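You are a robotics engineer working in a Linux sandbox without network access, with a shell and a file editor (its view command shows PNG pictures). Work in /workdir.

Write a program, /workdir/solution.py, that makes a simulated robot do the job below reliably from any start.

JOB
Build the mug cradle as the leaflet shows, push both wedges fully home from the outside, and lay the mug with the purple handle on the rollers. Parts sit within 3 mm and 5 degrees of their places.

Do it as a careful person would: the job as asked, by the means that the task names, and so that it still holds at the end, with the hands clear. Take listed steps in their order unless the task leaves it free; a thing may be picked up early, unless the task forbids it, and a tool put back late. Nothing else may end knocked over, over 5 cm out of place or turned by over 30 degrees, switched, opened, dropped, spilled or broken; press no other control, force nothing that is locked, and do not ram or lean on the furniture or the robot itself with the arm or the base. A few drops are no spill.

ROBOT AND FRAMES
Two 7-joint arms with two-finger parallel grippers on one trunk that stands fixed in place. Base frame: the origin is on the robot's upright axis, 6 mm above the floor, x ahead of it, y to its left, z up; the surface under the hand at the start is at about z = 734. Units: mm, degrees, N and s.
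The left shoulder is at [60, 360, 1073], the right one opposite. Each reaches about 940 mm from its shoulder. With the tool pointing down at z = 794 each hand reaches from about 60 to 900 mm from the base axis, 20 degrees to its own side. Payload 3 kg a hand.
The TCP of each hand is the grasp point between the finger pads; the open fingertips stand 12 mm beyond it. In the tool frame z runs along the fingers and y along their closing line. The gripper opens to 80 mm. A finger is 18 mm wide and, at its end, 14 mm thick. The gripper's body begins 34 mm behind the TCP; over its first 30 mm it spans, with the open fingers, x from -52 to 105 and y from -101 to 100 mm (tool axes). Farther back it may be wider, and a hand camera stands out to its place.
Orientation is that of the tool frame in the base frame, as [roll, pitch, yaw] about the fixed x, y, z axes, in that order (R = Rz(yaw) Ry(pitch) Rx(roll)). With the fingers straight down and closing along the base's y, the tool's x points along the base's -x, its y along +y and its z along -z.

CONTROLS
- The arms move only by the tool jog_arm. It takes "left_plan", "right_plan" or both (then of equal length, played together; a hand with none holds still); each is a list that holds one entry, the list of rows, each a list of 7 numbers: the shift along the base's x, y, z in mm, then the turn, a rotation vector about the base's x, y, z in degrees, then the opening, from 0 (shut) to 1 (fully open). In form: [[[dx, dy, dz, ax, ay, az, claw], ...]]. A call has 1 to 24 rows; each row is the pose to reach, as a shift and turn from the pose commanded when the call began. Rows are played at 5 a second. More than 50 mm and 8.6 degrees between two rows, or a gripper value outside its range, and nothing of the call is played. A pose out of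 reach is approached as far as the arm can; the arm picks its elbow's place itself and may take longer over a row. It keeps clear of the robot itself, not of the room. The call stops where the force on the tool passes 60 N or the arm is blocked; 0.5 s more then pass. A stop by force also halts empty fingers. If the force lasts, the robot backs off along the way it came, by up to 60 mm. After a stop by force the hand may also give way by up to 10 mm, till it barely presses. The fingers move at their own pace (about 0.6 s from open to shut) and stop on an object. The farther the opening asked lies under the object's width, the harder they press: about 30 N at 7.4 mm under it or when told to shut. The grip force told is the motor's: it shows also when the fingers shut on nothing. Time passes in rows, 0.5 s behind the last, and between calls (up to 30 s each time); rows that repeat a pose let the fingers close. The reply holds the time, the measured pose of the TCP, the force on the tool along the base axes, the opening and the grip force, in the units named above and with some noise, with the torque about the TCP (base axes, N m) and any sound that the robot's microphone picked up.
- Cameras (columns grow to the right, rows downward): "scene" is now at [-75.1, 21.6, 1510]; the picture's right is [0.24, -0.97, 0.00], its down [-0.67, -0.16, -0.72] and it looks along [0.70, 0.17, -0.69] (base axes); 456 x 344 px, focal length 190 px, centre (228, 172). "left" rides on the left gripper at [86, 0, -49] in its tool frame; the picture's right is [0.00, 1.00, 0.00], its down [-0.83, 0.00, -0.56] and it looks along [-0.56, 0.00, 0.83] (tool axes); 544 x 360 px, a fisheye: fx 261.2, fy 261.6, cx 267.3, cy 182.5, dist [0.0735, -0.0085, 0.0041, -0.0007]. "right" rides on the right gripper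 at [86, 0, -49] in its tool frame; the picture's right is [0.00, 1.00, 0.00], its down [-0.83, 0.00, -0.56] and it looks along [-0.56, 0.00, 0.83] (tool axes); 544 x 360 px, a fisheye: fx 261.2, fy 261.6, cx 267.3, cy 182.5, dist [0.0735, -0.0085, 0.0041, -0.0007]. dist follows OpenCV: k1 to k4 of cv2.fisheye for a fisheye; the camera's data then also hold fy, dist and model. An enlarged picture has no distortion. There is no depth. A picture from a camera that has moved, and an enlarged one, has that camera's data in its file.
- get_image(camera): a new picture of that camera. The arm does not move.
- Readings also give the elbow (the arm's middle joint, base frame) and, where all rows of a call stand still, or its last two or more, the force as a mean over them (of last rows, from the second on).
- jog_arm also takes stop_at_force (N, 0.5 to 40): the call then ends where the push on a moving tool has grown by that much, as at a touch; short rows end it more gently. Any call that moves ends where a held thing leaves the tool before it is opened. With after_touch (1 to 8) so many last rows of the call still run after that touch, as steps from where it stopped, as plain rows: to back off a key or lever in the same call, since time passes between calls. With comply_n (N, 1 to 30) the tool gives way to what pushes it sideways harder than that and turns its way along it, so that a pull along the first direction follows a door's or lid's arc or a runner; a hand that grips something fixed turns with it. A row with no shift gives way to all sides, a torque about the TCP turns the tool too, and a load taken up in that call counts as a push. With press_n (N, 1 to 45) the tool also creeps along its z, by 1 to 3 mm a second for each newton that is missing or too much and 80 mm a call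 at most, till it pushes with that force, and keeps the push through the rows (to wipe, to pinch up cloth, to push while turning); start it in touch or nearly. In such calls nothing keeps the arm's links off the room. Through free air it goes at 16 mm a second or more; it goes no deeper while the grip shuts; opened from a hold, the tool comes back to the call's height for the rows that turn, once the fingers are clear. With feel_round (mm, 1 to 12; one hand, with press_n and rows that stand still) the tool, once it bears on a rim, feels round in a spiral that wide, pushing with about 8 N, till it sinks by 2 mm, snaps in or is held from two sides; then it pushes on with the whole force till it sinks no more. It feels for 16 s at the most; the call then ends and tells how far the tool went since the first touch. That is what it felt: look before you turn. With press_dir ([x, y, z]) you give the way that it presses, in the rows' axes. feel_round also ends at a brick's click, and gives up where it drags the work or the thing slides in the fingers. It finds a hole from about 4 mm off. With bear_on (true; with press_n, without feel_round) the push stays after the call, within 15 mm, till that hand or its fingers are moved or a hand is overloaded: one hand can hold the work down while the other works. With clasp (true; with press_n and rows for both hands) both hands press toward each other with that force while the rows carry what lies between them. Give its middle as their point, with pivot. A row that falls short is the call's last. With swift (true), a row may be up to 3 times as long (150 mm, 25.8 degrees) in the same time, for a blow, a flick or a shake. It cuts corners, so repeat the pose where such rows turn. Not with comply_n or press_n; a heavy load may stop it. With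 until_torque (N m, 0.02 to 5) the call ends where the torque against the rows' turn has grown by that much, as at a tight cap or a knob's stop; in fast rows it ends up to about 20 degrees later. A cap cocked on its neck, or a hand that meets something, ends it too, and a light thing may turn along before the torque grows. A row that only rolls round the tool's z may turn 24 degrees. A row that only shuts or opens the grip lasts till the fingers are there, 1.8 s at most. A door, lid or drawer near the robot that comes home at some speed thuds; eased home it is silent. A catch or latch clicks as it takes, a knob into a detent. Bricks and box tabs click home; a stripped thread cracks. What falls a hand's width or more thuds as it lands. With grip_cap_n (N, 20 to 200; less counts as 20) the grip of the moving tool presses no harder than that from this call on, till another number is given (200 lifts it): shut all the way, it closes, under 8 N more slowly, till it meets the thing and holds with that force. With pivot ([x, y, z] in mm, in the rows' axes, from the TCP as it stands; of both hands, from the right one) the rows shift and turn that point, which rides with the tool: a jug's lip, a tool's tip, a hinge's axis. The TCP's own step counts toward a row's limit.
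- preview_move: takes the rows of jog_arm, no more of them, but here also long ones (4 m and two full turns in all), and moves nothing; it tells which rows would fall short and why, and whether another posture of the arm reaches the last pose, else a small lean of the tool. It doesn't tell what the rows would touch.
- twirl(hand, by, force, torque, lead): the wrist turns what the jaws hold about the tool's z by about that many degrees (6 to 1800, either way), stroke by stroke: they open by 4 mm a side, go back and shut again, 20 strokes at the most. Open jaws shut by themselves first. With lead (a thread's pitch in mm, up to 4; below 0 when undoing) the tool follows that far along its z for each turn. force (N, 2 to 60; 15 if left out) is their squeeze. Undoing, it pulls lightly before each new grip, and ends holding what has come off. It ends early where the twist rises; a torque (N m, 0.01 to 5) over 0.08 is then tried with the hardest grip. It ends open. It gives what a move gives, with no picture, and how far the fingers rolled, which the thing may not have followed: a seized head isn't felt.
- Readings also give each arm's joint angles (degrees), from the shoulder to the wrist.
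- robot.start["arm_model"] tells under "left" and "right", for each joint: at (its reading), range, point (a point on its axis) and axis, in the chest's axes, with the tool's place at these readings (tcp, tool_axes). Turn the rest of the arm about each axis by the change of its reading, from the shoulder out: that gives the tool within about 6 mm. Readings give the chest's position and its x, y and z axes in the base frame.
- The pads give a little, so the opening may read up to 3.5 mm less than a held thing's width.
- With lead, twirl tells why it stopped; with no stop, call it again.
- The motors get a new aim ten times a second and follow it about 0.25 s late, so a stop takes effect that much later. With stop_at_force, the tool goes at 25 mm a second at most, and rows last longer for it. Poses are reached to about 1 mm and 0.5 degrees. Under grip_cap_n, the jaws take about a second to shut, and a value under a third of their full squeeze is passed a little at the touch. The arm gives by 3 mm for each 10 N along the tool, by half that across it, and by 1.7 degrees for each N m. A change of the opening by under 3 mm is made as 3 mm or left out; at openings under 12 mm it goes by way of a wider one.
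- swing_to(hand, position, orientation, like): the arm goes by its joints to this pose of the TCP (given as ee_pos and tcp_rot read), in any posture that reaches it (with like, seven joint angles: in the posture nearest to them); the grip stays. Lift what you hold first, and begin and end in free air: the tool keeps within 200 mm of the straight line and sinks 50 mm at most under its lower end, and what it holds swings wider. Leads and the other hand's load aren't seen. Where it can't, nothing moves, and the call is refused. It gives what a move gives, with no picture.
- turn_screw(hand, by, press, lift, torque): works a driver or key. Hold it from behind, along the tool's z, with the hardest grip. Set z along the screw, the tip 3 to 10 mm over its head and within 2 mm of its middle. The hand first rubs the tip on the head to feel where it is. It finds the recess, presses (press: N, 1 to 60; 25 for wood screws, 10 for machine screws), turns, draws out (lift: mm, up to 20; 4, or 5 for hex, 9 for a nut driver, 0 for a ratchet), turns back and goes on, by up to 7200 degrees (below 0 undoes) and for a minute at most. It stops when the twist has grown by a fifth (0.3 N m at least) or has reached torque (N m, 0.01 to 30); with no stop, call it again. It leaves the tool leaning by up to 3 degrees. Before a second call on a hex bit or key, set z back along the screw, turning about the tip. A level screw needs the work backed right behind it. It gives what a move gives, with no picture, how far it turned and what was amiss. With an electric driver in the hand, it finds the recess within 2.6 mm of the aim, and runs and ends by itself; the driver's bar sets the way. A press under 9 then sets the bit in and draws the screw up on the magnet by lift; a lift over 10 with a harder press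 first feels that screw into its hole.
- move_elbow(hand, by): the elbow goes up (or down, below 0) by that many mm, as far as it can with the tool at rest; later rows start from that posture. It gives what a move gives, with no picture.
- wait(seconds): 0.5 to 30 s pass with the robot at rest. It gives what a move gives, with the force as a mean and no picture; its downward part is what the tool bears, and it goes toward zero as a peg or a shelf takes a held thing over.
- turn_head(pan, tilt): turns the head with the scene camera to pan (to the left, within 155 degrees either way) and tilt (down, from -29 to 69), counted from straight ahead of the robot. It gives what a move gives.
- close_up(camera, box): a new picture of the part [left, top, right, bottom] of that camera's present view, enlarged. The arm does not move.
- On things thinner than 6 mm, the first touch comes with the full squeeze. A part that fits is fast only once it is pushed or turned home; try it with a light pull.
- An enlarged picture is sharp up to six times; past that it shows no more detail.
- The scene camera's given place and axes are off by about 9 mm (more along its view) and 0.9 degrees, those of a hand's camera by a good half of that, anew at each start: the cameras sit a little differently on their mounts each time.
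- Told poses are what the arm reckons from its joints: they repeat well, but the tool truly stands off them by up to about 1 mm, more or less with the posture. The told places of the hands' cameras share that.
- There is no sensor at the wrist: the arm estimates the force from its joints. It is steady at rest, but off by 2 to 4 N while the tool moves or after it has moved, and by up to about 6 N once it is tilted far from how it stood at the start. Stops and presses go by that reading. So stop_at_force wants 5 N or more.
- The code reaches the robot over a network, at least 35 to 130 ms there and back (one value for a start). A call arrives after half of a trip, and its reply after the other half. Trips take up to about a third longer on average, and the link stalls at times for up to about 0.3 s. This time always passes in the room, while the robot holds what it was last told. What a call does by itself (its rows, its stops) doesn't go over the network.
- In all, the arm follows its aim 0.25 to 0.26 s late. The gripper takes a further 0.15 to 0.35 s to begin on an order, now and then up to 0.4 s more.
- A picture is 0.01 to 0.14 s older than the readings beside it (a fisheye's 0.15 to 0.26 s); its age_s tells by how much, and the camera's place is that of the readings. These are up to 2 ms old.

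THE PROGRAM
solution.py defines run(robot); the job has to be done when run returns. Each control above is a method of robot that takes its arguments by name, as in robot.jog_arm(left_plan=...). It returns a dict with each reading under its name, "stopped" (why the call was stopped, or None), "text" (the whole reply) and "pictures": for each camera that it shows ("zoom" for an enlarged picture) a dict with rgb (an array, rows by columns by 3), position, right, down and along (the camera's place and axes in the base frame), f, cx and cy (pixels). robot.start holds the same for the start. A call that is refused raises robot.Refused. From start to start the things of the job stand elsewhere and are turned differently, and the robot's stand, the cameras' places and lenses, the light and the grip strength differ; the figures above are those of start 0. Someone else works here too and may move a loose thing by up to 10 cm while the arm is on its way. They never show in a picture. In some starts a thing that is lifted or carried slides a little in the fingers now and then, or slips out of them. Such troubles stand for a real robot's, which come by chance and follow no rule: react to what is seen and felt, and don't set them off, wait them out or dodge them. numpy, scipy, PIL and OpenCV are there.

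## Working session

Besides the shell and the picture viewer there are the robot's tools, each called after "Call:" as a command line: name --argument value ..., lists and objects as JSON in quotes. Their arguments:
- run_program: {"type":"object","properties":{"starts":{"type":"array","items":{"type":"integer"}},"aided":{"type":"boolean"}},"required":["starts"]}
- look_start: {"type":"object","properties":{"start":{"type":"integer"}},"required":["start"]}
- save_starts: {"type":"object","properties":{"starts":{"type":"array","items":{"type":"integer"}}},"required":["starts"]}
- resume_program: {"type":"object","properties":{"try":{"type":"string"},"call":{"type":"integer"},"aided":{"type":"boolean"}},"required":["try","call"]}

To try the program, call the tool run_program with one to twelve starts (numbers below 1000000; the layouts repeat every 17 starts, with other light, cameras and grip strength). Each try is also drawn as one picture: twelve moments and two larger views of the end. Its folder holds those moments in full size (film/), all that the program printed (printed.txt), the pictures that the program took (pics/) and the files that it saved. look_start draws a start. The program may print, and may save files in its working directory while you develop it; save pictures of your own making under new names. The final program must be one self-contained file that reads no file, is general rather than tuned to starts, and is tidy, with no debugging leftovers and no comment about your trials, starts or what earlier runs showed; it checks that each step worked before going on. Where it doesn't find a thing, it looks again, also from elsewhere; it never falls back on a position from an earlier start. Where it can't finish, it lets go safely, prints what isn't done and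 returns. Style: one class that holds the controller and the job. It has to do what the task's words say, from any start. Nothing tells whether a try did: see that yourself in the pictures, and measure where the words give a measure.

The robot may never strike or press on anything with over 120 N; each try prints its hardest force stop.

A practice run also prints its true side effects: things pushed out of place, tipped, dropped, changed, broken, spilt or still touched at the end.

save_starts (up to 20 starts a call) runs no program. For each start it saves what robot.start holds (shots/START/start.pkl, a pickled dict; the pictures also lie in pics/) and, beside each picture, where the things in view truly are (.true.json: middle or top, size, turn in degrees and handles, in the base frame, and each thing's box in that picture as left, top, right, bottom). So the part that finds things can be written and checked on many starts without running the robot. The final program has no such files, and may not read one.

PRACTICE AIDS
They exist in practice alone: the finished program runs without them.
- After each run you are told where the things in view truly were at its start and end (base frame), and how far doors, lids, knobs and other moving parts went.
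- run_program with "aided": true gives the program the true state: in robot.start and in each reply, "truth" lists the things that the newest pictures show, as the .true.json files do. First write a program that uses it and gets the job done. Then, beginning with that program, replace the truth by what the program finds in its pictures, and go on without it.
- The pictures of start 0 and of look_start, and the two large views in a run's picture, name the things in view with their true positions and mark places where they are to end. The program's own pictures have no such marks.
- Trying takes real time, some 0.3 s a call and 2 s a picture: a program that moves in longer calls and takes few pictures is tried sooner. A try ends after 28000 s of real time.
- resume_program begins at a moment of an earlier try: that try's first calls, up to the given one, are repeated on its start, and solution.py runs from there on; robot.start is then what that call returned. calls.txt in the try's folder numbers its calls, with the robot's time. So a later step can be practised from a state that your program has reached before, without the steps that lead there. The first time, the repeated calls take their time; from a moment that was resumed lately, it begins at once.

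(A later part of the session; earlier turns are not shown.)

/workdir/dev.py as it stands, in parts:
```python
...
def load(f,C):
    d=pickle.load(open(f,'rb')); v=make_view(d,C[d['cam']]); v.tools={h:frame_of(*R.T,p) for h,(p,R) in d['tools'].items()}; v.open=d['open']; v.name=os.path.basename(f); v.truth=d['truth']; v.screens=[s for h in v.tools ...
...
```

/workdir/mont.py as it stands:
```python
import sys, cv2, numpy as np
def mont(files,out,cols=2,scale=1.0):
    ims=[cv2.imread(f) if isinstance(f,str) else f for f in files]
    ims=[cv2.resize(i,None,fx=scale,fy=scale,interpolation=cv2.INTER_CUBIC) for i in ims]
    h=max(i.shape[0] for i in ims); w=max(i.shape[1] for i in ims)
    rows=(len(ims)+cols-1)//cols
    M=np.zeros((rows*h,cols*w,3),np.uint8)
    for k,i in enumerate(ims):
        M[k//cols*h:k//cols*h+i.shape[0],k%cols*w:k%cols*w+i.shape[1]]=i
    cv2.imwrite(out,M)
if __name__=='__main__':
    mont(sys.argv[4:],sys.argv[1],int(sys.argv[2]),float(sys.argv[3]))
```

```bash
cd /workdir; cat src/d_arm.py src/e_kit.py
```

```text
# ---------------------------------------------------------------- the arms

SIDE = {"left": 1, "right": -1}
OTHER = {"left": "right", "right": "left"}
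DOWN = frame_of(-X, Y, -Z)
HAND, FINGERS = hand_shape(), {side: finger_shape(side) for side in (1, -1)}
HAND_CLOUD, FINGER_CLOUD = cloud(HAND, 14), cloud(FINGERS[1], 5)
WRIST_CLOUD = np.concatenate([np.c_[circle(24) * np.sin(a), np.full(24, -np.cos(a))] * 85 for a in (0.2, 0.6, 1, 1.4)])
HAND_BALLS = [(0, 70, -70, 52), (0, -70, -70, 52), (0, 0, -70, 60), (0, 35, -10, 32), (0, -35, -10, 32),
              (88, 0, -68, 36), (0, 0, -140, 60), (0, 0, -215, 65), (0, 0, -270, 55)]  # x, y, z, radius
CHART_CORNER, CHART_CELL = np.array([240.0, -750.0]), 1.5


def tool_pose(point, yaw=0.0, tilt=0.0, roll=0.0):
    """The tool pointing down, its camera toward -x; `tilt` swings the fingertips toward x."""
    return shift(*point) @ turn(z=yaw) @ turn(y=-tilt) @ turn(x=roll) @ DOWN


def shoulder(hand):
    return np.array([60.0, 360.0 * SIDE[hand], 1073.0])


def wrapped(hand, twist):
    """A twist against the line from the shoulder, counted the way round that the last joint can turn."""
    return SIDE[hand] * ((SIDE[hand] * twist + 225) % 360 - 225)


def wrist(hand, poses):
    """For tool poses: where the wrist is when it trails toward the shoulder, and the last joint's twist."""
    flange = poses[..., :3, 3] - 207 * poses[..., :3, 2]
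    aside = unit(np.einsum("...ij,...i->...j", poses[..., :3, :2], shoulder(hand) - flange))
    twist = wrapped(hand, np.degrees(np.arctan2(aside[..., 1], aside[..., 0])))
    return flange + 88 * np.einsum("...ij,...j->...i", poses[..., :3, :2], aside), twist


def hand_screens(pose, opening):
    return [(HAND, pose, 1.0)] + [(FINGERS[side], pose @ shift(y=side * opening / 2), 1.0) for side in FINGERS]


def strain(hand, poses):
    """How awkward tool poses are for an arm; infinite where it cannot take them."""
    place, twist = wrist(hand, poses)
    arm, twist = place - shoulder(hand), SIDE[hand] * twist
    lean = np.degrees(np.arccos(np.clip(-poses[..., 2, 2], -1, 1)))
    forearm = 12 + 2.75 * np.sqrt(np.maximum(719 - norm(arm), 0))
    bend = np.degrees(np.arccos((unit(arm) * poses[..., :3, 2]).sum(-1).clip(-1, 1))) - forearm
    able = (norm(arm) < 709) & (lean < 62) & (bend > -15) & (twist > 0.6 * lean - 190) & (twist < 105 - 0.2 * lean)
    return np.where(able, (lean / 45) ** 2 + ((twist + 40) / 130) ** 2 + ramp(norm(arm), 690, 709), np.inf)


def route(hand, begin, end, pace):
    """Poses up to `pace` mm apart that lead straight to `end`, turning the way round that the wrist can."""
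    def terms(pose):
        swing = unit(np.cross(-Z, pose[:3, 2])) * angle(-Z, pose[:3, 2])
        bearing = heading(pose[:3, 3] - shoulder(hand))
        return np.r_[pose[:3, 3], swing, bearing + wrapped(hand, heading(-(turn(*-swing) @ pose)[:3, 0]) - bearing)]
    way = terms(end) - terms(begin)
    count = int(max(norm(way[:3]) / pace, (norm(way[3:6]) + abs(way[6])) / 8)) + 1
    return [shift(*t[:3]) @ turn(*t[3:6]) @ turn(z=t[6]) @ DOWN
            for t in np.linspace(terms(begin), terms(end), count + 1)[1:]]


def arm_gap(hand, poses, other_poses):
    """The least room between a hand with its forearm and the other hand with its, over all these poses."""
    def balls(arm, tools):
        tools = np.array(tools)
        joint = wrist(arm, tools)[0]
        back = unit(shoulder(arm) + 250 * Z - joint)
        middles = [tools[:, :3] @ [*ball[:3], 1] for ball in HAND_BALLS] + [joint + back * d for d in (0, 110, 220)]
        return np.concatenate(middles), np.repeat([ball[3] for ball in HAND_BALLS] + [105, 105, 85], len(tools))
    (first, first_radii), (second, second_radii) = balls(hand, poses), balls(OTHER[hand], other_poses)
    return (norm(first[:, None] - second) - first_radii[:, None] - second_radii).min()


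def ground_of(things, table):
    """Height charts of the things on the table: `fine` with 2 mm of room round them, `wide` with 10 mm."""
    chart = np.full((640, 1000), table, np.float32)
    faces = [face for t in things
             for face in apply(t.pose, t.solid.triangles[t.solid.facing @ t.pose[2, :3] > 0.1] * t.scale)]
    for face in sorted(faces, key=lambda corners: corners[:, 2].max()):
        corners = np.int32((face[:, 1::-1] - CHART_CORNER[::-1]) / CHART_CELL * 16)
        cv2.fillConvexPoly(chart, corners, max(table, float(face[:, 2].max())), shift=4)
    return SimpleNamespace(fine=cv2.dilate(chart, cv2.getStructuringElement(cv2.MORPH_CROSS, (3, 3))),
                           wide=cv2.dilate(chart, cv2.getStructuringElement(cv2.MORPH_ELLIPSE, (13, 13))))


def height_at(chart, points):
    cells = np.int32((points[:, :2] - CHART_CORNER) / CHART_CELL + 0.5)
    return chart.take(np.ravel_multi_index(cells.T, chart.shape, mode="clip"))


def above(chart, points):
    return (points[:, 2] - height_at(chart, points)).min()


def headroom(ground, hand, pose, opening):
    """How far a hand may sink from a pose before it comes too near to anything."""
    finger = FINGER_CLOUD + [0, opening / 2, 0]
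    return min(above(ground.fine, apply(pose, np.concatenate([finger, finger * [1, -1, 1]]))) - 0.4,
               above(ground.wide, np.concatenate([apply(pose, HAND_CLOUD), WRIST_CLOUD + wrist(hand, pose)[0]])) - 3.5)


# ---------------------------------------------------------------- the kit

def pinches(point, across, toward, width, depth, swings, cost=0.0):
    """Grips that close along `across` on a point of a thing. The fingers come along `toward`, swung about
    their closing line by each of `swings`, and their foremost corner goes `depth` past the point."""
    grips = []
    for swing, way in grid(swings, [1, -1]):
        sine, cosine = np.sin(np.radians(abs(swing))), np.cos(np.radians(swing))
        inset = np.interp(abs(swing), [0, 30], [8.75, min(0.7 * depth, 8.75)])
        on_pad = np.array([(inset - 8.75) * np.sign(swing) * way, 0, 12 - (depth - inset * sine) / cosine])
        axes = frame_of(np.cross(across * way, toward), across * way, toward)
        grips.append(SimpleNamespace(pose=shift(*point) @ turn(*across * swing) @ axes @ shift(*-on_pad),
                                     width=width, cost=cost + (swing / 45) ** 2))
    return grips


def make_base():
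    return make_thing("base", base_shape(), yaws=span(42, 3), spread=48, grain=4.0,
                      leeway=np.array([20, 20, 20, 0.05, 0.05, 5]))


def make_rack(k):
    """The slotted block with both cheeks standing in it."""
    block, places = box(-58.5, 58.5, -48.75, 48.75, 0, 16), [(0.7, y, 17.9) for y in (29, -29)]
    cheeks = [cheek_shape() for _ in places]
    for cheek, place in zip(cheeks, places):
        cheek.edges[:, :2] += place
        cheek.triangles += place
    return make_thing("slotted block", joined(block, *cheeks), k, solid=block, places=np.array(places) * k,
                      yaws=span(40, 4), colour_height=35, spread=60, leeway=np.array([10, 10, 1, 0.3, 0.3, 5]))


def make_cheek(k):
    grips = pinches([POST_X * k, 0, 97 * k], Y, -Z, 2 * CHEEK_HALF * k, 13, span(45, 15))
    for side in (1, -1):
        grips += pinches([POST_X * k, 0, 58 * k], X, side * Y, 29.2 * k, 3, [-50, -40, -26, 0, 26, 40, 50], 2)
    return make_thing("cheek", cheek_shape(), k, grips=grips, stances=[turn(x=90), turn(x=-90), turn()],
                      lays=[(turn(x=90), 0), (turn(x=-90), 0)], spread=54)


def make_roller(k):
    rubber = rod_shape(ROLLER_RADIUS, ROLLER_HALF)
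    grips = [grip for along, roll in grid(span(30, 15), span(12, 12)) for grip in pinches(
        [along, 0, 0], apply(turn(x=roll), Y), apply(turn(x=roll), -Z), 2 * ROLLER_RADIUS * k,
        7.5 - 0.15 * abs(roll), span(45, 15), (along / 30) ** 2 + abs(roll) / 8)]
    return make_thing("roller", rubber, k, solid=joined(rubber, rod_shape(AXLE_RADIUS, AXLE_HALF)), grips=grips,
                      lays=[(turn(), 0)], yaws=np.arange(-90, 90, 6), colour=BLACK,
                      spread=33)


def make_rest(k):
    grips = [grip for along in span(25, 25) for grip in pinches(
        [0, along, REST_THICK / 2 * k], X, -Z, 41 * k, 2.5, span(20, 10), abs(along) / 25)]
    return make_thing("hand rest", rest_shape(), k, grips=grips, lays=[(turn(), 0)], yaws=np.arange(-90, 90, 3),
                      stances=[turn(x=lean) for lean in (0, 20, -20)], colour=GREEN,
                      spread=30)


def make_wedge(k):
    grips = [grip for x, cost in ((-7.5, 0), (-12.5, 0.2), (-15.5, 1)) for grip in pinches(
        [x * k, 0, 14 * k], Y, -Z, TONGUE * k, 6.5, span(30, 15), cost)]
    for side in (1, -1):
        grips += pinches([-6.75 * k, 0, 18.5 * k], X, side * Y, 13.5 * k, 2.6,
                         -side * np.array([0, 20, 26, 33, 40, 45, 50]), 1)
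        grips += pinches([-6.75 * k, 2.5 * side, 15 * k], X, -Z, 13.5 * k, 4.5, span(30, 15), 1.5)
    leans = [turn(y=y) @ turn(x=x) for x in (0, 90, -90) for y in (0, 28, -28)]
    return make_thing("wedge", wedge_shape(), k, grips=grips, yaws=np.arange(0, 360, 15),
                      stances=leans + [turn(x=x) for x in (60, -60, 120, -120)] + [turn(y=-90), turn(y=150)],
                      lays=[(turn(x=lean), (lean / 10) ** 2) for lean in span(18, 6)], colour=RED,
                      colour_height=5, spread=12, grain=1.5, least_score=0.73,
                      leeway=np.array([10, 10, 10, 20, 20, 20.0]))


def make_mug(k):
    grips = []
    for out in circle(12)[2:-1]:
        grips += pinches([*out * 38.2 * k, 84 * k], np.r_[out, 0], -Z, 5, 12, span(45, 15))
    for lean in span(24, 8):
        grips += pinches([76.5 * k, 0, 45 * k], apply(turn(z=lean), Y), apply(turn(z=lean), -X), 13 * k, 15,
                         [0, -20, -35, -45, -55], 0.5 + (lean / 16) ** 2)
    return make_thing("mug", mug_shape(), k, grips=grips, lays=[(turn(), 0)], yaws=np.arange(0, 360, 10),
                      stances=[turn(), *(turn(x=roll) @ turn(y=-90) for roll in (115, -115))],
                      colour=PURPLE, colour_height=70, spread=54, heavy=True)


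def tipping(part, pose, goal):
    """The poses in which a heavy part tips over on the spot, just clear of what it stood on,
    until the side is up that is up in the goal."""
    up = pose[:3, :3] @ goal[2, :3]
    if not part.heavy or angle(up, Z) < 30:
        return []
    spot = shift(*centre(part, pose)[:2], world_cloud(part, pose)[:, 2].min() + 2.5)
    return [spot @ resting(part, turn(*unit(np.cross(up, Z)) * share * angle(up, Z)) @ pose)
            for share in np.linspace(0, 1, 19)]
```

```bash
cd /workdir; cat src/f_ctl.py
```

```text
# ---------------------------------------------------------------- the controller and the job

class Setback(Exception):
    """A step did not work out."""


class CradleBuilder:
    def __init__(self, robot):
        self.robot, self.state = robot, robot.start
        self.aim = {hand: self.tool(hand) for hand in SIDE}
        self.jaws = dict.fromkeys(SIDE, 80.0)
        self.cameras = {}
        for hand in SIDE:
            camera = SimpleNamespace(name=hand, error=np.zeros(6), leeway=np.array([5, 5, 6, 0.6, 0.6, 0.6]),
                                     shake=np.array([0.4, 0.4, 0.4, 0.04, 0.04, 0.04]))
            camera.whole_view = make_view(robot.start["pictures"][hand], camera)
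            camera.mount = inverse(self.tool(hand)) @ camera.whole_view.told
            self.cameras[hand] = camera
        self.level = TABLE_LEVEL + BOARD_THICK
        self.base = self.board = None
        self.things, self.seats, self.overviews = [], [], []

    # ------------------------------------------------------------ moving

    def tool(self, hand):
        axes = Rotation.from_euler("xyz", self.state[hand + "_tcp_rot"], degrees=True).as_matrix()
        return frame_of(*axes.T, self.state[hand + "_ee_pos"])

    def known(self):
        return [thing for thing in self.things if thing.pose is not None]

    def ground(self, without=None):
        return ground_of([t for t in self.known() if t is not without and not t.holder], self.level - BOARD_THICK)

    def play(self, hand, poses, **options):
        """Sends a hand through the poses in one call; tells whether it arrived."""
        begin = self.aim[hand]
        rows = [np.r_[pose[:3, 3] - begin[:3, 3], turn_of(pose @ inverse(begin)), self.jaws[hand] / 80].tolist()
                for pose in poses]
        self.state = self.robot.jog_arm(**{hand + "_plan": [rows]}, **options)
        miss = offset(poses[-1], self.tool(hand))
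        arrived = not self.state["stopped"] and norm(miss[:3]) < 3 and norm(miss[3:]) < 1.5
        self.aim[hand] = displaced(poses[-1], miss * (0.3 if arrived else 1))
        return arrived

    def move(self, hand, end, pace=45, **options):
        for _ in range(4):
            poses = route(hand, self.aim[hand], end, pace)
            if len(poses) < 24:
                return self.play(hand, [*poses, end], **options)
            if not self.play(hand, poses[:20], **options) and self.state["stopped"]:
                break
        return False

    def set_jaws(self, hand, opening):
        self.jaws[hand] = opening
        self.play(hand, [self.aim[hand]] * 3)

    def travel(self, hand, end, make_room=True):
        """Takes a hand, with what it holds, up, over everything and down to a pose."""
        ground, path = self.ground(), [self.aim[hand], *route(hand, self.aim[hand], end, 12)]
        loads = [world_cloud(thing, thing.pose) for thing in self.things if thing.holder == hand]
        level = max(pose[2, 3] + 18 - min([headroom(ground, hand, pose, self.state[hand + "_opening"]),
                                           *(above(ground.wide, apply(pose, load)) for load in loads)])
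                    for pose in path)
        up, over = (shift(z=max(0, level - pose[2, 3])) @ pose for pose in (self.aim[hand], end))
        if make_room and arm_gap(hand, [up, *route(hand, up, over, 25), end], [self.aim[OTHER[hand]]]) < 10:
            self.park(OTHER[hand])
        arrived = True
        for stop in (up, over, end):
            if norm(offset(self.aim[hand], stop)) > 1.5:
                arrived = self.move(hand, stop, 35 if loads else 45)
                if self.state["stopped"]:
                    raise Setback(f"the {hand} hand was stopped on its way")
        return arrived

    def park(self, hand):
        self.travel(hand, tool_pose([400, 500 * SIDE[hand], self.level + 280], -30 * SIDE[hand]), make_room=False)

    # ------------------------------------------------------------ looking

    def picture(self, hand, box=None):
        reply = self.robot.close_up(camera=hand, box=box) if box else self.robot.get_image(camera=hand)
        view = make_view(reply["pictures"]["zoom" if box else hand], self.cameras[hand])
        view.tools = {arm: self.tool(arm) for arm in SIDE}
        view.screens = [s for arm in SIDE for s in hand_screens(view.tools[arm], self.state[arm + "_opening"])]
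        return view

    def zoom(self, hand, point, radius):
        """An enlarged picture of what lies within `radius` of a point."""
        view = self.cameras[hand].whole_view
        view.told = self.tool(hand) @ self.cameras[hand].mount
        middle = np.clip(project(view, point), 20, view.size - 20)
        half = radius * view.focal[0] / norm(point - view.told[:3, 3])
        return self.picture(hand, np.int32([*np.maximum(middle - half, 0), *np.minimum(middle + half, view.size)]).tolist())

    def face(self, hand, points, azimuth, elevation, distance, clear_of=None):
        """Brings a hand's camera to a free place near the one asked for, from which the points can be seen.
        The azimuth counts from the robot's front toward the hand's own side. The other hand makes room,
        unless `clear_of` lists poses that it is to take."""
        options = grid(azimuth + span(75, 15), [18, 26, 35, 45, 55, 65, 78], distance * np.array([0.8, 1, 1.2, 1.45, 1.75]))
        eyes = points.mean(0) + [d * apply(turn(z=-SIDE[hand] * a) @ turn(y=e), -X) for a, e, d in options]
        poses = np.array([tool_pose(place, -SIDE[hand] * a, 58 - e) @ shift(*-self.cameras[hand].mount[:3, 3])
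                          for place, (a, e, _) in zip(eyes, options)])
        costs = np.abs(options - [azimuth, elevation, distance]) @ [1 / 25, 1 / 15, 1 / 70] + strain(hand, poses) / 4
        screens = [(t.shape, t.pose, t.scale) for t in self.known() if not t.holder]
        screens += hand_screens(clear_of[0], self.state[OTHER[hand] + "_opening"]) if clear_of else []
        ground, best = self.ground(), (np.inf, None)
        for i in np.argsort(costs):
            if costs[i] >= best[0]:
                break
            if (poses[i][2, 3] > self.level + 150 and headroom(ground, hand, poses[i], 80) > 20
                    and (not clear_of or arm_gap(hand, [poses[i]], clear_of) > 20)):
                best = min(best, (costs[i] + 8 * hidden(eyes[i], points, screens).mean(), i))
        if best[1] is None:
            raise Setback(f"the {hand} hand has no place to look from")
        self.jaws[hand] = 80.0
        self.travel(hand, poses[best[1]], make_room=not clear_of)

    def look_round(self, spot, radius, elevation):
        """Two close views of a spot, by the nearer of the free hands."""
        hand = min((arm for arm in SIDE if all(thing.holder != arm for thing in self.things)),
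                   key=lambda arm: norm(spot - shoulder(arm)))
        ahead, views = -SIDE[hand] * heading(spot - shoulder(hand)), []
        for azimuth in (ahead - 30, ahead + 40):
            self.face(hand, spot + np.c_[circle(8) * radius / 3, np.zeros(8)], azimuth, elevation, 270)
            views.append(self.zoom(hand, spot, radius))
        return views

    def overlook(self, turn_number):
        """Whole pictures of the table from both hands; each turn looks from other places."""
        x, y, yaw = [(610, 230, 0), (660, 300, 55), (560, 190, -15)][turn_number % 3]
        for hand in sorted(SIDE, key=lambda arm: SIDE[arm] * self.aim[arm][1, 3]):
            if all(thing.holder != hand for thing in self.things):
                self.jaws[hand] = 80.0
                self.travel(hand, tool_pose([x, y * SIDE[hand], self.level + 320], -yaw * SIDE[hand], -4))
                self.overviews.append(self.picture(hand))

    def examine(self, thing, spot, elevation=52):
        """Searches for the thing round a spot from close by; tells whether it is there."""
        ground, others = self.ground(), self.known()
        views = self.look_round(spot, thing.radius + thing.spread + 8, elevation)
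        around = height_at(ground.fine, spot + grid(*[span(thing.radius + thing.spread / 2, 3)] * 2, [0]))
        levels = [level for level, count in zip(*np.unique(np.round(around), return_counts=True))
                  if count > len(around) / 12]
        found = guesses(views, thing, spot, [*levels, *np.add(levels, 5)], 8)
        for guess in found:
            fit(views, [guess], others, (2 * thing.grain, 3, 1.5, 0.8))
            judge(views, guess, others)
        twins = [centre(other, other.pose) for other in others if other.name == thing.name and not other.holder]
        found = [guess for guess in found if all(norm(centre(guess, guess.pose) - twin) > 8 for twin in twins)]
        if found:
            best = max(found, key=lambda guess: guess.score)
            fit(views, [best], others, (2 * thing.grain, 3, 1.5, 0.8, 0.5))
            judge(views, best, others)
            if best.score > thing.least_score:
                thing.pose = self.settled(thing, best.pose)
        return thing.pose is not None

    def settled(self, thing, pose):
        """The pose set down on the board or the table if it all but rests there; a roller's z is turned up."""
        if thing.name == "roller":
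            pose = pose @ turn(x=heading([pose[2, 2], -pose[2, 1]]))
        gaps = self.level - np.array([0, BOARD_THICK]) + (resting(thing, pose) - pose)[2, 3]
        return shift(z=gaps[np.abs(gaps) < 2.5].sum()) @ pose

    def find(self, thing, near=None):
        """Looks for a thing: round `near` if that is given, then all over the table from changing places."""
        thing.pose = None
        if near is not None and self.examine(thing, near):
            return
        for turn_number in range(3):
            if turn_number or not self.overviews:
                self.overlook(turn_number)
            for spot in patches(self.overviews, thing, self.ground(), self.known(), 2 + turn_number):
                if self.examine(thing, spot, (52, 72, 40)[turn_number]):
                    return
        raise Setback(f"the {thing.name} is nowhere to be seen")

    # ------------------------------------------------------------ taking stock

    def centre_camera(self, hand):
        """Measures where a hand's camera sits from the finger pads that it sees; returns views and pads."""
        views = [self.picture(hand, [left, 240, left + 120, 360]) for left in (70, 345)]
        pads = [make_thing("pad", pad_shape(side), pose=shift(y=side * self.state[hand + "_opening"] / 2),
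                           holder=hand, leeway=np.array([0.05, 0.15, 0.05, 0.02, 0.02, 0.02])) for side in FINGERS]
        for view in views:
            view.screens = []
        tries = []
        for error in sorted(grid(*[span(5, 5)] * 3), key=norm):
            self.cameras[hand].error = np.r_[error, 0, 0, 0]
            fitted = [copy_of(pad) for pad in pads]
            fit(views, fitted, reaches=(8, 5, 3, 1.5, 0.8, 0.4), calibrate=True)
            tries.append((min(pad.support for pad in fitted), self.cameras[hand].error))
            if tries[-1][0] > 0.8:
                break
        self.cameras[hand].error = max(tries, key=lambda entry: entry[0])[1]
        return views, pads

    def calibrate(self, hand, base):
        """Fits a hand's camera, the base and the kit's size to views of the base; returns all that went in."""
        pad_views, pads = self.centre_camera(hand)
        views, camera, tries = [], self.cameras[hand], []
        for place in ((-5, 65, 380), (80, 50, 310), (25, 38, 330)):
            self.face(hand, base.pose[None, :3, 3], *place)
            views.append(self.zoom(hand, base.pose[:3, 3], 150))
            if place[1] > 45:
                self.overviews.append(self.picture(hand))
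        error = camera.error
        for guess in guesses(views, base, base.pose[:3, 3], self.level + span(24, 4), 4):
            camera.error = error
            fit(views + pad_views, [guess, *pads], reaches=(9, 7, 5, 3, 1.5, 0.8), calibrate=True, rescale=True)
            tries.append((guess, camera.error))
        base, camera.error = max(tries, key=lambda entry: entry[0].support)
        return base, views + pad_views, pads

    def find_base(self):
        for turn_number in range(3):
            self.overlook(turn_number)
            views, base = self.overviews[-2:], make_base()
            found = [guess for spot in patches(views, base, self.ground(), [], 6)
                     for guess in guesses(views, base, spot, self.level + span(16, 8), 1)]
            if not found:
                continue
            base, left_views, left_pads = self.calibrate("left", max(found, key=lambda guess: guess.score))
            base, right_views, right_pads = self.calibrate("right", base)
            fit(left_views + right_views, [base, *left_pads, *right_pads], calibrate=True, rescale=True)
            if base.support > 0.65:
                return base
        raise Setback("the cradle's base is nowhere to be seen")

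    def board_reach(self, outward, distances, places):
        """How far the board reaches from the base's middle: to where its grey gives way to the table's wood."""
        flat = distances[:, None, None] * outward + places[:, None] * np.abs(np.cross(outward, Z))
        points = apply(self.base.pose, flat - BASE_HEIGHT * self.base.scale * Z)
        steps = []
        for view in self.overviews:
            pixels = project(view, points)
            warmth = np.log(read_at(view.rgb, pixels) + 4) @ [0.6, 0.4, -1]
            steps.append(np.median(np.gradient(warmth, axis=0) * within(view, pixels), axis=1))
        return distances[np.convolve(np.sum(steps, 0), np.hanning(7), "same").argmax()]

    def take_stock(self):
        self.base = self.find_base()
        k, pose = self.base.scale, self.base.pose
        self.level = pose[2, 3] - BASE_HEIGHT * k
        front = self.board_reach(-X, np.arange(170.0, 240), span(300, 10))
        left, right = (self.board_reach(way, np.arange(330.0, 450), span(110, 10) - 60) for way in (Y, -Y))
        self.board = make_thing("board", painted(box(-front, 125, -right, left, -BOARD_THICK, 0), WHITE),
                                pose=pose @ shift(z=-BASE_HEIGHT * k), front=-front)
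        leaflet = make_thing("leaflet", painted(box(165, 400, -350, 350, 0, 260), WHITE), pose=self.board.pose)
        self.things = [self.base, self.board, leaflet]
        rack, cheeks = make_rack(k), [make_cheek(k), make_cheek(k)]
        self.find(rack)
        for cheek, place in zip(cheeks, rack.places):
            cheek.pose = rack.pose @ shift(*place)
        self.things += [make_thing(rack.name, rack.solid, k, pose=rack.pose), *cheeks]
        for make in (make_mug, make_rest, make_roller, make_roller, make_wedge, make_wedge):
            self.things.append(make(k))
        self.find_missing()

    def find_missing(self):
        for thing in self.things:
            if thing.pose is None:
                try:
                    self.find(thing)
                except Setback as setback:
                    print(setback)
```

```bash
cd /workdir; cat src/g_job.py; cat dev.py
```

```text
    # ------------------------------------------------------------ the places of the parts

    def list_seats(self):
        """The leaflet's steps. A part comes in from `way` (in the base's axes), is let go `drop` above its
        place or pressed `press` past it, and is watched by the other hand from `post`."""
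        k, cheek_seats = self.base.scale, []

        def on_cheek(side, x, y, z):
            return cheek_seats[side > 0].part.pose @ shift(x * k, y * k, z * k)

        def between_cheeks(x, z):
            left, right = (on_cheek(side, x, 0, z)[:3, 3] for side in (1, -1))
            return shift(*(left + right) / 2) @ turn(z=heading(left - right) - 90)

        def seat(name, kind, place, way, post, variants=((turn(), 0),), drop=0.0, press=0.3):
            return SimpleNamespace(name=name, kind=kind, place=place, way=way * k, post=post, variants=variants,
                                   drop=drop, press=press, part=None)

        sides = (("right", -1), ("left", 1))
        axle = NOTCH_FLOOR + AXLE_RADIUS
        mug_axis = axle + np.sqrt((MUG_RADIUS + ROLLER_RADIUS) ** 2 - NOTCH_X ** 2)
        rolls = [(turn(z=yaw) @ turn(x=roll), abs(roll) / 30) for yaw, roll in grid([0, 180], span(28, 7))]
        cheek_seats += [seat(name + " cheek", "cheek", lambda s=s: self.base.pose @ shift(SLOT_X * k, s * SLOT_Y * k),
                             19 * Z, (85, 26, 330)) for name, s in sides]
        return [
            *cheek_seats,
            *(seat(name + " roller", "roller", lambda s=s: between_cheeks(s * NOTCH_X, axle) @ turn(z=90), 15 * Z,
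                   (75, 35, 330), rolls, drop=6, press=0) for name, s in (("rear", 1), ("front", -1))),
            seat("hand rest", "hand rest", lambda: between_cheeks(POST_X, POST_TOP) @ shift(z=(LEDGE - POST_TOP) * k),
                 33 * Z, (55, 26, 350), [(turn(), 0), (turn(z=180), 0)]),
            *(seat(name + " wedge", "wedge",
                   lambda s=s: on_cheek(s, POST_X, s * CHEEK_HALF, EYELET_Z - TONGUE / 2) @ turn(z=-90 * s),
                   28 * s * Y, (20, 18, 300), press=4) for name, s in sides),
            seat("mug", "mug", lambda: between_cheeks(0, mug_axis) @ frame_of(Z, -X, -Y, [0, MUG_HEIGHT * k / 2, 0]),
                 16 * Z, (65, 35, 350), press=0.5)]

    def way_in(self, seat, variant, share):
        """The part's pose at a share of its way in: 1 just before it enters, 0 where it is let go."""
        return shift(*self.base.pose[:3, :3] @ seat.way * share + seat.drop * Z) @ seat.place() @ variant

    def off_seat(self, part, seat, pose):
        """By how many mm and degrees a part in this pose misses its place."""
        pose = self.settled(part, pose)
        goal = min((seat.place() @ variant for variant, _ in seat.variants), key=lambda g: norm(offset(g, pose)[3:]))
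        return norm(centre(part, pose) - centre(part, goal)), norm(offset(goal, pose)[3:])

    # ------------------------------------------------------------ planning

    def grip_costs(self, ground, hand, part, poses, costs, taking):
        """Adds to `costs` what it takes to hold the part in all these poses with each grip."""
        grips = np.array([grip.pose for grip in part.grips])
        tools = [pose @ grips for pose in poses]
        tools.append(tools[0] @ shift(z=-HOVER) if taking else shift(z=25) @ tools[0])
        costs = costs + strain(hand, np.array(tools)).mean(0)
        for i in np.flatnonzero(np.isfinite(costs)):
            opening = part.grips[i].width + (SLACK_TO_TAKE if taking else SLACK_TO_LEAVE)
            if any(headroom(ground, hand, tool[i], opening) < 0 for tool in tools):
                costs[i] = np.inf
        return costs

    def free_places(self, part):
        """Poses in which the part might be laid on the board before the cradle, and what speaks against each."""
        spots = grid(np.linspace(self.board.front + 22, -110, 4), span(280, 40), np.arange(0, 360, 30))
        lays = [(resting(part, lay), cost) for lay, cost in part.lays]
        frames = np.array([self.board.pose @ shift(x, y) @ turn(z=yaw) for x, y, yaw in spots])
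        return (np.concatenate([frames @ lay for lay, _ in lays]),
                np.concatenate([np.abs(spots[:, 1]) / 1000 + cost for _, cost in lays]))

    def has_room(self, ground, part, pose):
        points = world_cloud(part, pose)
        foot = apply(inverse(self.board.pose), points[points[:, 2] < self.level + 3])
        return above(ground.wide, points) > -0.5 and foot[:, 0].min(initial=0) > self.board.front + 6

    def plan(self, part, seat):
        """The best way to take the part toward its seat: with one grip all the way, or else to a place
        on the board from which one grip will do."""
        ground, grips = self.ground(part), np.array([grip.pose for grip in part.grips])
        own = np.array([grip.cost for grip in part.grips])
        take = {hand: self.grip_costs(ground, hand, part, [part.pose], own, True) for hand in SIDE}
        give = {hand: np.array([self.grip_costs(ground, hand, part, [self.way_in(seat, variant, s) for s in (1, 0.1)],
                                                own + cost, False) for variant, cost in seat.variants])
                for hand in SIDE}

        def finish(pose):
            tips = tipping(part, pose, seat.place())[3::3]
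            if any(above(ground.fine, world_cloud(part, tip)) < 0 for tip in tips):
                return SimpleNamespace(cost=np.inf)
            plan = self.cheapest(ground, part, [pose, *tips], {hand: give[hand].min(0) for hand in SIDE}, True)
            return copy_of(plan, place=None, variant=seat.variants[give[plan.hand][:, plan.index].argmin()][0])

        def least(costs):
            return np.min([(strain(hand, places[:, None] @ grips[np.isfinite(c)]) + c[np.isfinite(c)]).min(1, initial=np.inf)
                           for hand, c in costs.items()], 0)

        best = finish(part.pose)
        if best.cost > DETOUR:
            places, extra = self.free_places(part)
            bounds = DETOUR + extra + least(take) + least({hand: give[hand].min(0) for hand in SIDE})
            for i in np.argsort(bounds):
                if bounds[i] >= best.cost - 0.3:
                    break
                if self.has_room(ground, part, places[i]):
                    plan = self.cheapest(ground, part, [places[i]], take, False)
                    plan.cost += DETOUR + extra[i] + (finish(places[i]).cost if np.isfinite(plan.cost) else 0)
                    best = min(best, plan, key=lambda option: option.cost)
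        return best

    def cheapest(self, ground, part, poses, costs, taking):
        """The hand and grip that hold the part in these poses at the least cost, counting those given."""
        totals = {hand: self.grip_costs(ground, hand, part, poses, costs[hand], taking) for hand in costs}
        hand = min(totals, key=lambda arm: totals[arm].min())
        index = totals[hand].argmin()
        return SimpleNamespace(part=part, hand=hand, index=index, grip=part.grips[index], place=poses[0],
                               cost=totals[hand][index])

    # ------------------------------------------------------------ handling

    def recheck(self, hand, part):
        """Looks at the part from the hand that hovers over it, and finds it anew if it has moved."""
        view, seen = self.zoom(hand, centre(part, part.pose), part.radius + 12), copy_of(part, leeway=np.full(6, 2.0))
        others = [thing for thing in self.known() if thing is not part]
        fit([view], [seen], others)
        moved = centre(part, seen.pose) - centre(part, part.pose)
        if seen.support < 0.55 or norm(moved) > 5 or norm(offset(part.pose, seen.pose)[3:]) > 5:
            self.lose(part)
            raise Setback(f"the {part.name} is no longer where it was")
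        sight = centre(part, seen.pose) - eye(view)[:3, 3]
        part.pose = shift(*-sight * moved[2] / sight[2]) @ seen.pose

    def lose(self, part):
        part.pose = part.holder = None
        self.overviews = []

    def check_grip(self, part):
        if self.state[part.holder + "_opening"] < max(part.grip.width - 5, 2):
            self.lose(part)
            raise Setback(f"the {part.name} is not in the fingers")

    def take(self, hand, part, grip):
        self.jaws[hand] = grip.width + SLACK_TO_TAKE
        self.travel(hand, part.pose @ grip.pose @ shift(z=-HOVER))
        self.recheck(hand, part)
        target = part.pose @ grip.pose
        self.move(hand, target @ shift(z=-28))
        if not self.move(hand, target, stop_at_force=8):
            if norm(offset(target, self.tool(hand))[:3]) > 2.5:
                self.move(hand, target @ shift(z=-HOVER))
                grip.cost += 3
                self.lose(part)
                raise Setback(f"the fingers do not get round the {part.name}")
            self.move(hand, shift(z=1) @ self.aim[hand])
        self.set_jaws(hand, 0)
        part.pose, part.holder, part.grip, self.overviews = inverse(grip.pose), hand, grip, []
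        if abs(self.state[hand + "_opening"] - grip.width) > 4:
            self.let_go(part)
            self.lose(part)
            raise Setback(f"the fingers did not close on the {part.name}")

    def let_go(self, part):
        hand = part.holder
        part.pose, part.holder = self.tool(hand) @ part.pose, None
        self.set_jaws(hand, min(80.0, self.state[hand + "_opening"] + SLACK_TO_LEAVE))
        self.move(hand, shift(z=45) @ self.aim[hand], 15)

    def carry(self, part, pose):
        self.travel(part.holder, pose @ inverse(part.pose))
        self.check_grip(part)

    def ease(self, part, pose, **options):
        """Moves the held part slowly and straight to a pose."""
        arrived = self.move(part.holder, pose @ inverse(part.pose), 8, **options)
        self.check_grip(part)
        return arrived

    def fit_held(self, views, part):
        """Measures how the part sits in the fingers; it can slide and turn between them."""
        closing = np.abs(part.pose[1, :3])
        held = copy_of(part, leeway=np.r_[5 - 4.5 * closing, 1 + 9 * closing] + 4 * part.heavy)
        others = [thing for thing in self.known() if thing is not part]
        fit(views, [held], others, (8, 5, 3, 1.5, 0.8, 0.5))
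        if held.support < 0.7:
            tool, reach = views[0].tools[part.holder], span(20, part.grain)
            poses = [tool @ turn(y=swing) @ part.pose for swing in span(48, 4)]
            for guess in likeliest(views, held, poses, grid(reach, [0], reach) @ tool[:3, :3].T, 3):
                guess.pose = inverse(tool) @ guess.pose
                fit(views, [guess], others)
                held = max(held, guess, key=lambda option: option.support)
        if held.support < 0.5:
            raise Setback(f"the {part.name} cannot be made out in the fingers")
        part.pose = held.pose

    def fit_cradle(self, views):
        """Measures the base and the parts on it anew: it stands loose, and they have play."""
        parts = [seat.part for seat in self.seats if seat.part]
        base, others = copy_of(self.base, leeway=np.array([5, 5, 0.3, 0.03, 0.03, 3])), self.known()[1:]
        fit(views, [base], others, (6, 3, 1.5, 0.8))
        if base.support < 0.5:
            raise Setback("the base is no longer where it was")
        for thing in [*parts, self.base]:
            thing.pose = base.pose @ inverse(self.base.pose) @ thing.pose
        fitted = [copy_of(thing, leeway=np.array([0.5, 0.5, 0.3, 0.7, 0.3, 0.3])) for thing in [self.base, *parts]]
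        fit(views, fitted, [thing for thing in others if not thing.seat], (2.5, 1.5, 0.8, 0.5))
        for thing, seen in zip([self.base, *parts], fitted):
            thing.pose, thing.support = seen.pose, seen.support

    def put_down(self, part, place):
        hand = part.holder
        self.carry(part, shift(z=25) @ place)
        self.fit_held([self.zoom(hand, centre(part, self.tool(hand) @ part.pose), part.radius + 12)], part)
        tool = self.aim[hand]
        sink = world_cloud(part, tool @ part.pose)[:, 2].min() - self.level
        self.move(hand, shift(z=-min(sink, headroom(self.ground(), hand, tool, part.grip.width))) @ tool, stop_at_force=6)
        self.let_go(part)
        self.find(part, centre(part, part.pose))

    def insert(self, part, seat, variant):
        hand, watcher = part.holder, OTHER[part.holder]

        def measure():
            point = centre(part, self.tool(hand) @ part.pose)
            views = [self.zoom(arm, point, max(part.radius + 35, 100)) for arm in (hand, watcher)]
            self.fit_cradle(views)
            self.fit_held(views, part)
            return self.tool(hand) @ part.pose

        tips = tipping(part, self.tool(hand) @ part.pose, seat.place())
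        if tips:
            self.play(hand, [pose @ inverse(part.pose) for pose in tips])
        self.carry(part, self.way_in(seat, variant, 1.8))
        tools = [self.way_in(seat, variant, share) @ inverse(part.pose) for share in (1, 0, 1.8)]
        self.face(watcher, world_cloud(part, self.way_in(seat, variant, 1))[::8], *seat.post,
                  clear_of=[*tools, shift(z=45) @ tools[1]])
        measure()
        for _ in range(3):
            for _ in range(3):
                self.ease(part, self.way_in(seat, variant, 1))
                if norm(offset(measure(), self.way_in(seat, variant, 1))) < 1.5:
                    break
            self.ease(part, self.way_in(seat, variant, 0.92))
            self.ease(part, self.way_in(seat, variant, -seat.press / norm(seat.way)), stop_at_force=6)
            miss, twist = self.off_seat(part, seat, shift(z=-seat.drop) @ measure())
            if miss < 2 and twist < 4:
                break
            self.move(hand, shift(*self.base.pose[:3, :3] @ seat.way) @ self.aim[hand], 8)
        else:
            raise Setback("it does not go in")
        self.let_go(part)
        part.pose = shift(z=-seat.drop) @ part.pose
        part.seat, seat.part = seat, part
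        self.fit_cradle([self.zoom(arm, centre(part, part.pose), max(part.radius + 35, 100)) for arm in SIDE])
        miss, twist = self.off_seat(part, seat, part.pose)
        print(f"{seat.name}: {miss:.1f} mm and {twist:.1f} degrees from its place", part.support)

    # ------------------------------------------------------------ the job

    def mount(self, seat):
        for _ in range(8):
            try:
                self.find_missing()
                plans = [self.plan(part, seat) for part in self.known() if part.name == seat.kind and not part.seat]
                plans = [plan for plan in plans if np.isfinite(plan.cost)]
                if not plans:
                    raise Setback("there is no way to take it")
                plan = min(plans, key=lambda p: p.cost + norm(p.part.pose[:3, 3] - seat.place()[:3, 3]) / 200)
                self.take(plan.hand, plan.part, plan.grip)
                if plan.place is None:
                    return self.insert(plan.part, seat, plan.variant)
                self.put_down(plan.part, plan.place)
            except Setback as setback:
                print(f"{seat.name}: {setback}")
                if any(thing.holder for thing in self.things):
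                    raise
        raise Setback(f"the {seat.name} could not be put in place")

    def build(self):
        try:
            self.take_stock()
            self.seats = self.list_seats()
            for seat in self.seats:
                self.mount(seat)
        except Setback as setback:
            print("not done:", setback)
        for hand in SIDE:
            self.park(hand)


def run(robot):
    CradleBuilder(robot).build()
import glob,pickle,os,sys,time
for f in sorted(glob.glob('/workdir/src/[a-z]_*.py')): exec(compile(open(f).read(),f,'exec'))
from mont import mont
np.set_printoptions(precision=2,suppress=True,linewidth=160)
def cams(): return {n:SimpleNamespace(name=n,error=np.zeros(6),leeway=np.array([5,5,6,.6,.6,.6])*(2 if n=='scene' else 1),shake=np.array([.3,.3,.3,.03,.03,.03])) for n in('left','right','scene')}
def load(f,C):
    d=pickle.load(open(f,'rb')); v=make_view(d,C[d['cam']]); v.tools={h:frame_of(*R.T,p) for h,(p,R) in d['tools'].items()}; v.open=d['open']; v.name=os.path.basename(f); v.truth=d['truth']; v.screens=[s for h in v.tools for s in hand_screens(v.tools[h],v.open[h])]; return v
def thing(shape,pose,leeway=(10,10,10,5,5,5),holder=None,scale=1.): return make_thing('x',shape,scale,pose=pose,holder=holder,leeway=np.array(leeway,float))
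def draw(v,things,k=2,crop=False):
    im=cv2.resize(v.rgb.clip(0,255).astype(np.uint8)[:,:,::-1],None,fx=k,fy=k,interpolation=cv2.INTER_CUBIC); P=[]
    for t in things:
        m=match_edges(v,t,things,.5)
        if not m: continue
        g,tr,w=misfit(m)
        for p,gg,tt in zip((project(v,w)+.5)*k-.5,g,tr):
            cv2.circle(im,tuple(np.int32(np.round(p*16))),16,(0,255,0) if abs(gg)<1.3 and tt>.02 else (255,0,255),-1,cv2.LINE_AA,4); P.append(p)
    if crop and P:
        a=np.maximum(np.min(P,0)-30,0).astype(int); b=(np.max(P,0)+30).astype(int); im=im[a[1]:b[1],a[0]:b[0]]
    return im if v.camera.name=='scene' else im[::-1,::-1].copy()
```

```bash
cd /workdir; cat tr3.py mont.py; cat exp_core.py | head -80; cat solution.py; ls runs | tail -5; python3 -c "
import pickle,glob
d=pickle.load(open(sorted(glob.glob('runs/014_start1/v*.pkl'))[0],'rb'))
import json
print(json.dumps(d['truth'])[:3000])
"
```

```text
import json,glob,numpy as np
np.set_printoptions(precision=1,suppress=True,linewidth=200)
def truths(s):
    d={}
    for f in sorted(glob.glob(f'/workdir/shots/{s}/pics/*.true.json')):
        for t in json.load(open(f))['things']: d[(t['name'],tuple(t['centre']))]=t
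    return [d[k] for k in sorted(d)]
if __name__=='__main__':
  for s in range(36):
    T=truths(s); b=[t for t in T if t['name']=='cradle base']
    if not b: continue
    b=b[0]; a=np.radians(b['yaw']+90); R=np.array([[np.cos(a),np.sin(a),0],[-np.sin(a),np.cos(a),0],[0,0,1]]); k=b['size'][0]/205
    o=f'{s:2d} k={k:.3f}'
    for t in T:
        if any(n in t['name'] for n in('board','block','roller rest','leaflet')): o+=f" {t['name'][-5:]}{np.int32(R@(np.array(t['centre'])-b['centre']))}{np.int32(np.array(t['size'])/k+.5)}{t['yaw']-b['yaw']:.0f}"
    if s<17 or 'aflet' in o: print(o)
import sys, cv2, numpy as np
def mont(files,out,cols=2,scale=1.0):
    ims=[cv2.imread(f) if isinstance(f,str) else f for f in files]
    ims=[cv2.resize(i,None,fx=scale,fy=scale,interpolation=cv2.INTER_CUBIC) for i in ims]
    h=max(i.shape[0] for i in ims); w=max(i.shape[1] for i in ims)
    rows=(len(ims)+cols-1)//cols
    M=np.zeros((rows*h,cols*w,3),np.uint8)
    for k,i in enumerate(ims):
        M[k//cols*h:k//cols*h+i.shape[0],k%cols*w:k%cols*w+i.shape[1]]=i
    cv2.imwrite(out,M)
if __name__=='__main__':
    mont(sys.argv[4:],sys.argv[1],int(sys.argv[2]),float(sys.argv[3]))
from dev import *
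DOWN=frame_of(-X,Y,-Z)
def rows_between(a,b,step=45,spin=8):
    d=b[:3,3]-a[:3,3]; w=turn_of(b@inverse(a)); n=max(1,int(np.ceil(max(norm(d)/step,norm(w)/spin))))
    return [[*(d*i/n),*(w*i/n)] for i in range(1,n+1)]
class E:
    def __init__(s,robot):
        s.r=robot; s.state=robot.start; s.C=cams(); s.n=0
        s.jaw={h:(s.state[h+'_opening']/80 if s.state[h+'_grip_force']<5 else 0) for h in('left','right')}
        D=pickle.load(open('/workdir/dims.pkl','rb'))
        for k in s.C: s.C[k].error=D['C'][k]
        s.cmd={h:s.tool(h) for h in('left','right')}
        s.p0=pickle.load(open('/workdir/shots/0/start.pkl','rb'))['pictures']
    def tool(s,h): return frame_of(*Rotation.from_euler('xyz',s.state[h+'_tcp_rot'],degrees=True).as_matrix().T,s.state[h+'_ee_pos'])
    def go(s,h,T,hold=0,step=45,spin=8,say=None,**kw):
        while 1:
            rows=rows_between(s.cmd[h],T,step,spin); last=len(rows)+hold<=24
            rows=rows+[rows[-1]]*hold if last else rows[:20]
            s.state=s.r.jog_arm(**{h+'_plan':[[[*map(float,r),min(1,s.jaw[h])] for r in rows]]},**kw)
            extra={a:b for a,b in s.state.items() if not a.startswith(('left_','right_','chest','head','clock','text','truth','pictures')) and 'joints allow' not in a and b is not None}
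            if extra: print('   !',str(extra)[:150])
            if s.state['stopped'] or any('reach' in a for a in extra): s.cmd[h]=s.tool(h); break
            p=s.cmd[h][:3,3]+rows[-1][:3]; s.cmd[h]=turn(*rows[-1][3:])@s.cmd[h]; s.cmd[h][:3,3]=p
            if last: break
        if say is not None: print(say,h,'p',s.tool(h)[:3,3],'err',s.tool(h)[:3,3]-T[:3,3],turn_of(s.tool(h)@inverse(T)),'F',s.state[h+'_ft_force'],'open',s.state[h+'_opening'],s.state[h+'_grip_force'])
    def fine(s,h,T,say=None):
        s.go(h,T,1,say=say)
        for i in range(3):
            e=offset(s.tool(h),T)
            if norm(e[:3])<.2 and norm(e[3:])<.12: break
            s.go(h,T,1,say=say)
    def by(s,h,d,**kw): s.go(h,shift(*d)@s.cmd[h],**kw)
    def grip(s,h,mm,**kw): s.jaw[h]=mm/80; s.go(h,s.cmd[h],2,say='grip',**kw)
    def zoom(s,cam,P,rad,tag='z'):
        v=make_view(s.p0[cam],s.C[cam])
        if cam!='scene': v.told=s.tool(cam)@frame_of(Y,[-.827,0,-.562],[-.562,0,.827],[86,0,-49])
        uv=project(v,np.array(P,float)); k=rad*v.focal[0]/norm(P-v.told[:3,3])
        box=np.r_[np.maximum(uv-k,0),np.minimum(uv+k,v.size)]
        r=s.r.close_up(camera=cam,box=[int(b) for b in box]); s.n+=1
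        d=dict(r['pictures']['zoom'],cam=cam,tools={h:(s.tool(h)[:3,3],s.tool(h)[:3,:3]) for h in('left','right')},open={h:s.state[h+'_opening'] for h in('left','right')},truth=r.get('truth'))
        f=f'v{s.n:03d}_{tag}.pkl'; pickle.dump(d,open(f,'wb')); return load(f,s.C)
    def show(s,vs,ts,name): mont([draw(v,ts,1.2) for v in vs],name+'.png',len(vs))
    def truth(s,v,name):
        for t in v.truth or []:
            if name in t['name']: print('   truth',t['name'],t['centre'],t['yaw'],t['tilt'],t['foot_top_z'])
def tp(p,yaw=0,tilt=0,roll=0): return shift(*p)@turn(z=yaw)@turn(y=-tilt)@turn(x=roll)@DOWN
import sys; sys.path.insert(0,'/workdir')
from exp_core import *
def run(robot):
    e=E(robot); L,R='left','right'
    for k in e.C: e.C[k].error=np.zeros(6)
    def full(h,tag,box=None):
        r=robot.close_up(camera=h,box=box) if box else robot.get_image(camera=h); e.n+=1
        d=dict(r['pictures']['zoom' if box else h],cam=h,tools={h:(e.tool(h)[:3,3],e.tool(h)[:3,:3]) for h in('left','right')},open={h:e.state[h+'_opening'] for h in('left','right')},truth=r.get('truth'))
        pickle.dump(d,open(f'v{e.n:03d}_{tag}.pkl','wb')); return r['truth']
    order=[L,R] if e.cmd[L][1,3]<230 else [R,L]
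    for h in order: e.go(h,tp([610,230*SIDE[h],1070],0,-4))
    T={}
    for h in(L,R):
        for t in full(h,'over'): T[t['name'],tuple(t['centre'])]=t
        full(h,'pad',[70,240,190,360]); full(h,'pad',[345,240,465,360])
    b=np.array([t for t in T.values() if t['name']=='cradle base'][0]['centre'])+[0,0,10]
    def look(h,c,az,el,d,rad,tag):
        yaw=-SIDE[h]*az; P=tp([0,0,0],yaw,np.clip(54-el,-15,40)); cam=c+d*apply(turn(z=yaw)@turn(y=el),-X)
        P[:3,3]=cam-apply(P,[86,0,-49]); P[2,3]=max(P[2,3],b[2]+150); e.go(h,P); e.zoom(h,c,rad,tag)
    for h in(L,R):
        e.go(OTHER[h],tp([400,-SIDE[h]*480,1060],0,0))
        for az,el,d in((-10,65,380),(75,50,300),(20,38,330)): look(h,b,az,el,d,140,'cal')
        for t in T.values():
            c=np.array(t['centre'])
            if (c[1]>0)==(h==L):
                for n,rad in(('wedge',50),('purple',110),('block',110),('roller rest',120)):
                    if n in t['name']:
                        for az in(-20,55): look(h,c+[0,0,35*(n=='block')],az,52,260,rad,n[:4])
014_start2
014_start24
014_start26
014_start3
014_start4
[{"name": "cradle cheek", "centre": [774.0, 284.0, 810.0], "size": [9.0, 140.0, 122.0], "yaw": -88.0, "tilt": 0, "foot_top_z": [749.0, 871.0]}, {"name": "rubber roller", "centre": [792.0, -83.0, 761.0], "size": [150.0, 24.0, 24.0], "yaw": 2.0, "tilt": 3, "foot_top_z": [749.0, 773.0]}, {"name": "locking wedge", "centre": [617.0, 295.0, 756.0], "size": [37.0, 8.0, 21.0], "yaw": 179.0, "tilt": 0, "foot_top_z": [745.0, 766.0]}, {"name": "cradle cheek", "centre": [776.0, 225.0, 810.0], "size": [9.0, 140.0, 122.0], "yaw": -88.0, "tilt": 0, "foot_top_z": [749.0, 871.0]}, {"name": "rubber roller", "centre": [807.0, -143.0, 761.0], "size": [150.0, 24.0, 24.0], "yaw": -177.0, "tilt": 31, "foot_top_z":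 [745.0, 777.0]}, {"name": "locking wedge", "centre": [562.0, -24.0, 752.0], "size": [37.0, 8.0, 21.0], "yaw": -157.0, "tilt": 31, "foot_top_z": [734.0, 771.0]}, {"name": "hand rest", "centre": [630.0, 61.0, 753.0], "size": [220.0, 41.0, 15.0], "yaw": -86.0, "tilt": 0, "foot_top_z": [745.0, 760.0]}, {"name": "blank mug with a purple handle", "centre": [699.0, 390.0, 793.0], "size": [122.0, 81.0, 94.0], "yaw": -115.0, "tilt": 0, "foot_top_z": [745.0, 840.0]}, {"name": "slotted block", "centre": [790.0, 255.0, 753.0], "size": [98.0, 118.0, 16.0], "yaw": -88.0, "tilt": 0, "foot_top_z": [745.0, 761.0]}, {"name": "cradle base", "centre": [765.0, 65.0, 755.0], "size": [207.0, 162.0, 20.0], "yaw": -88.0, "tilt": 0, "foot_top_z": [745.0, 765.0]}, {"name": "cradle parts board", "centre": [730.0, 64.0, 739.0], "size": [755.0, 324.0, 12.0], "yaw": -88.0, "tilt": 0, "foot_top_z": [734.0, 745.0]}, {"name": "roller rest", "centre": [793.0, -113.0, 749.0], "size": [97.0, 142.0, 7.0], "yaw": -88.0, "tilt": 0, "foot_top_z": [745.0, 752.0]}]
```

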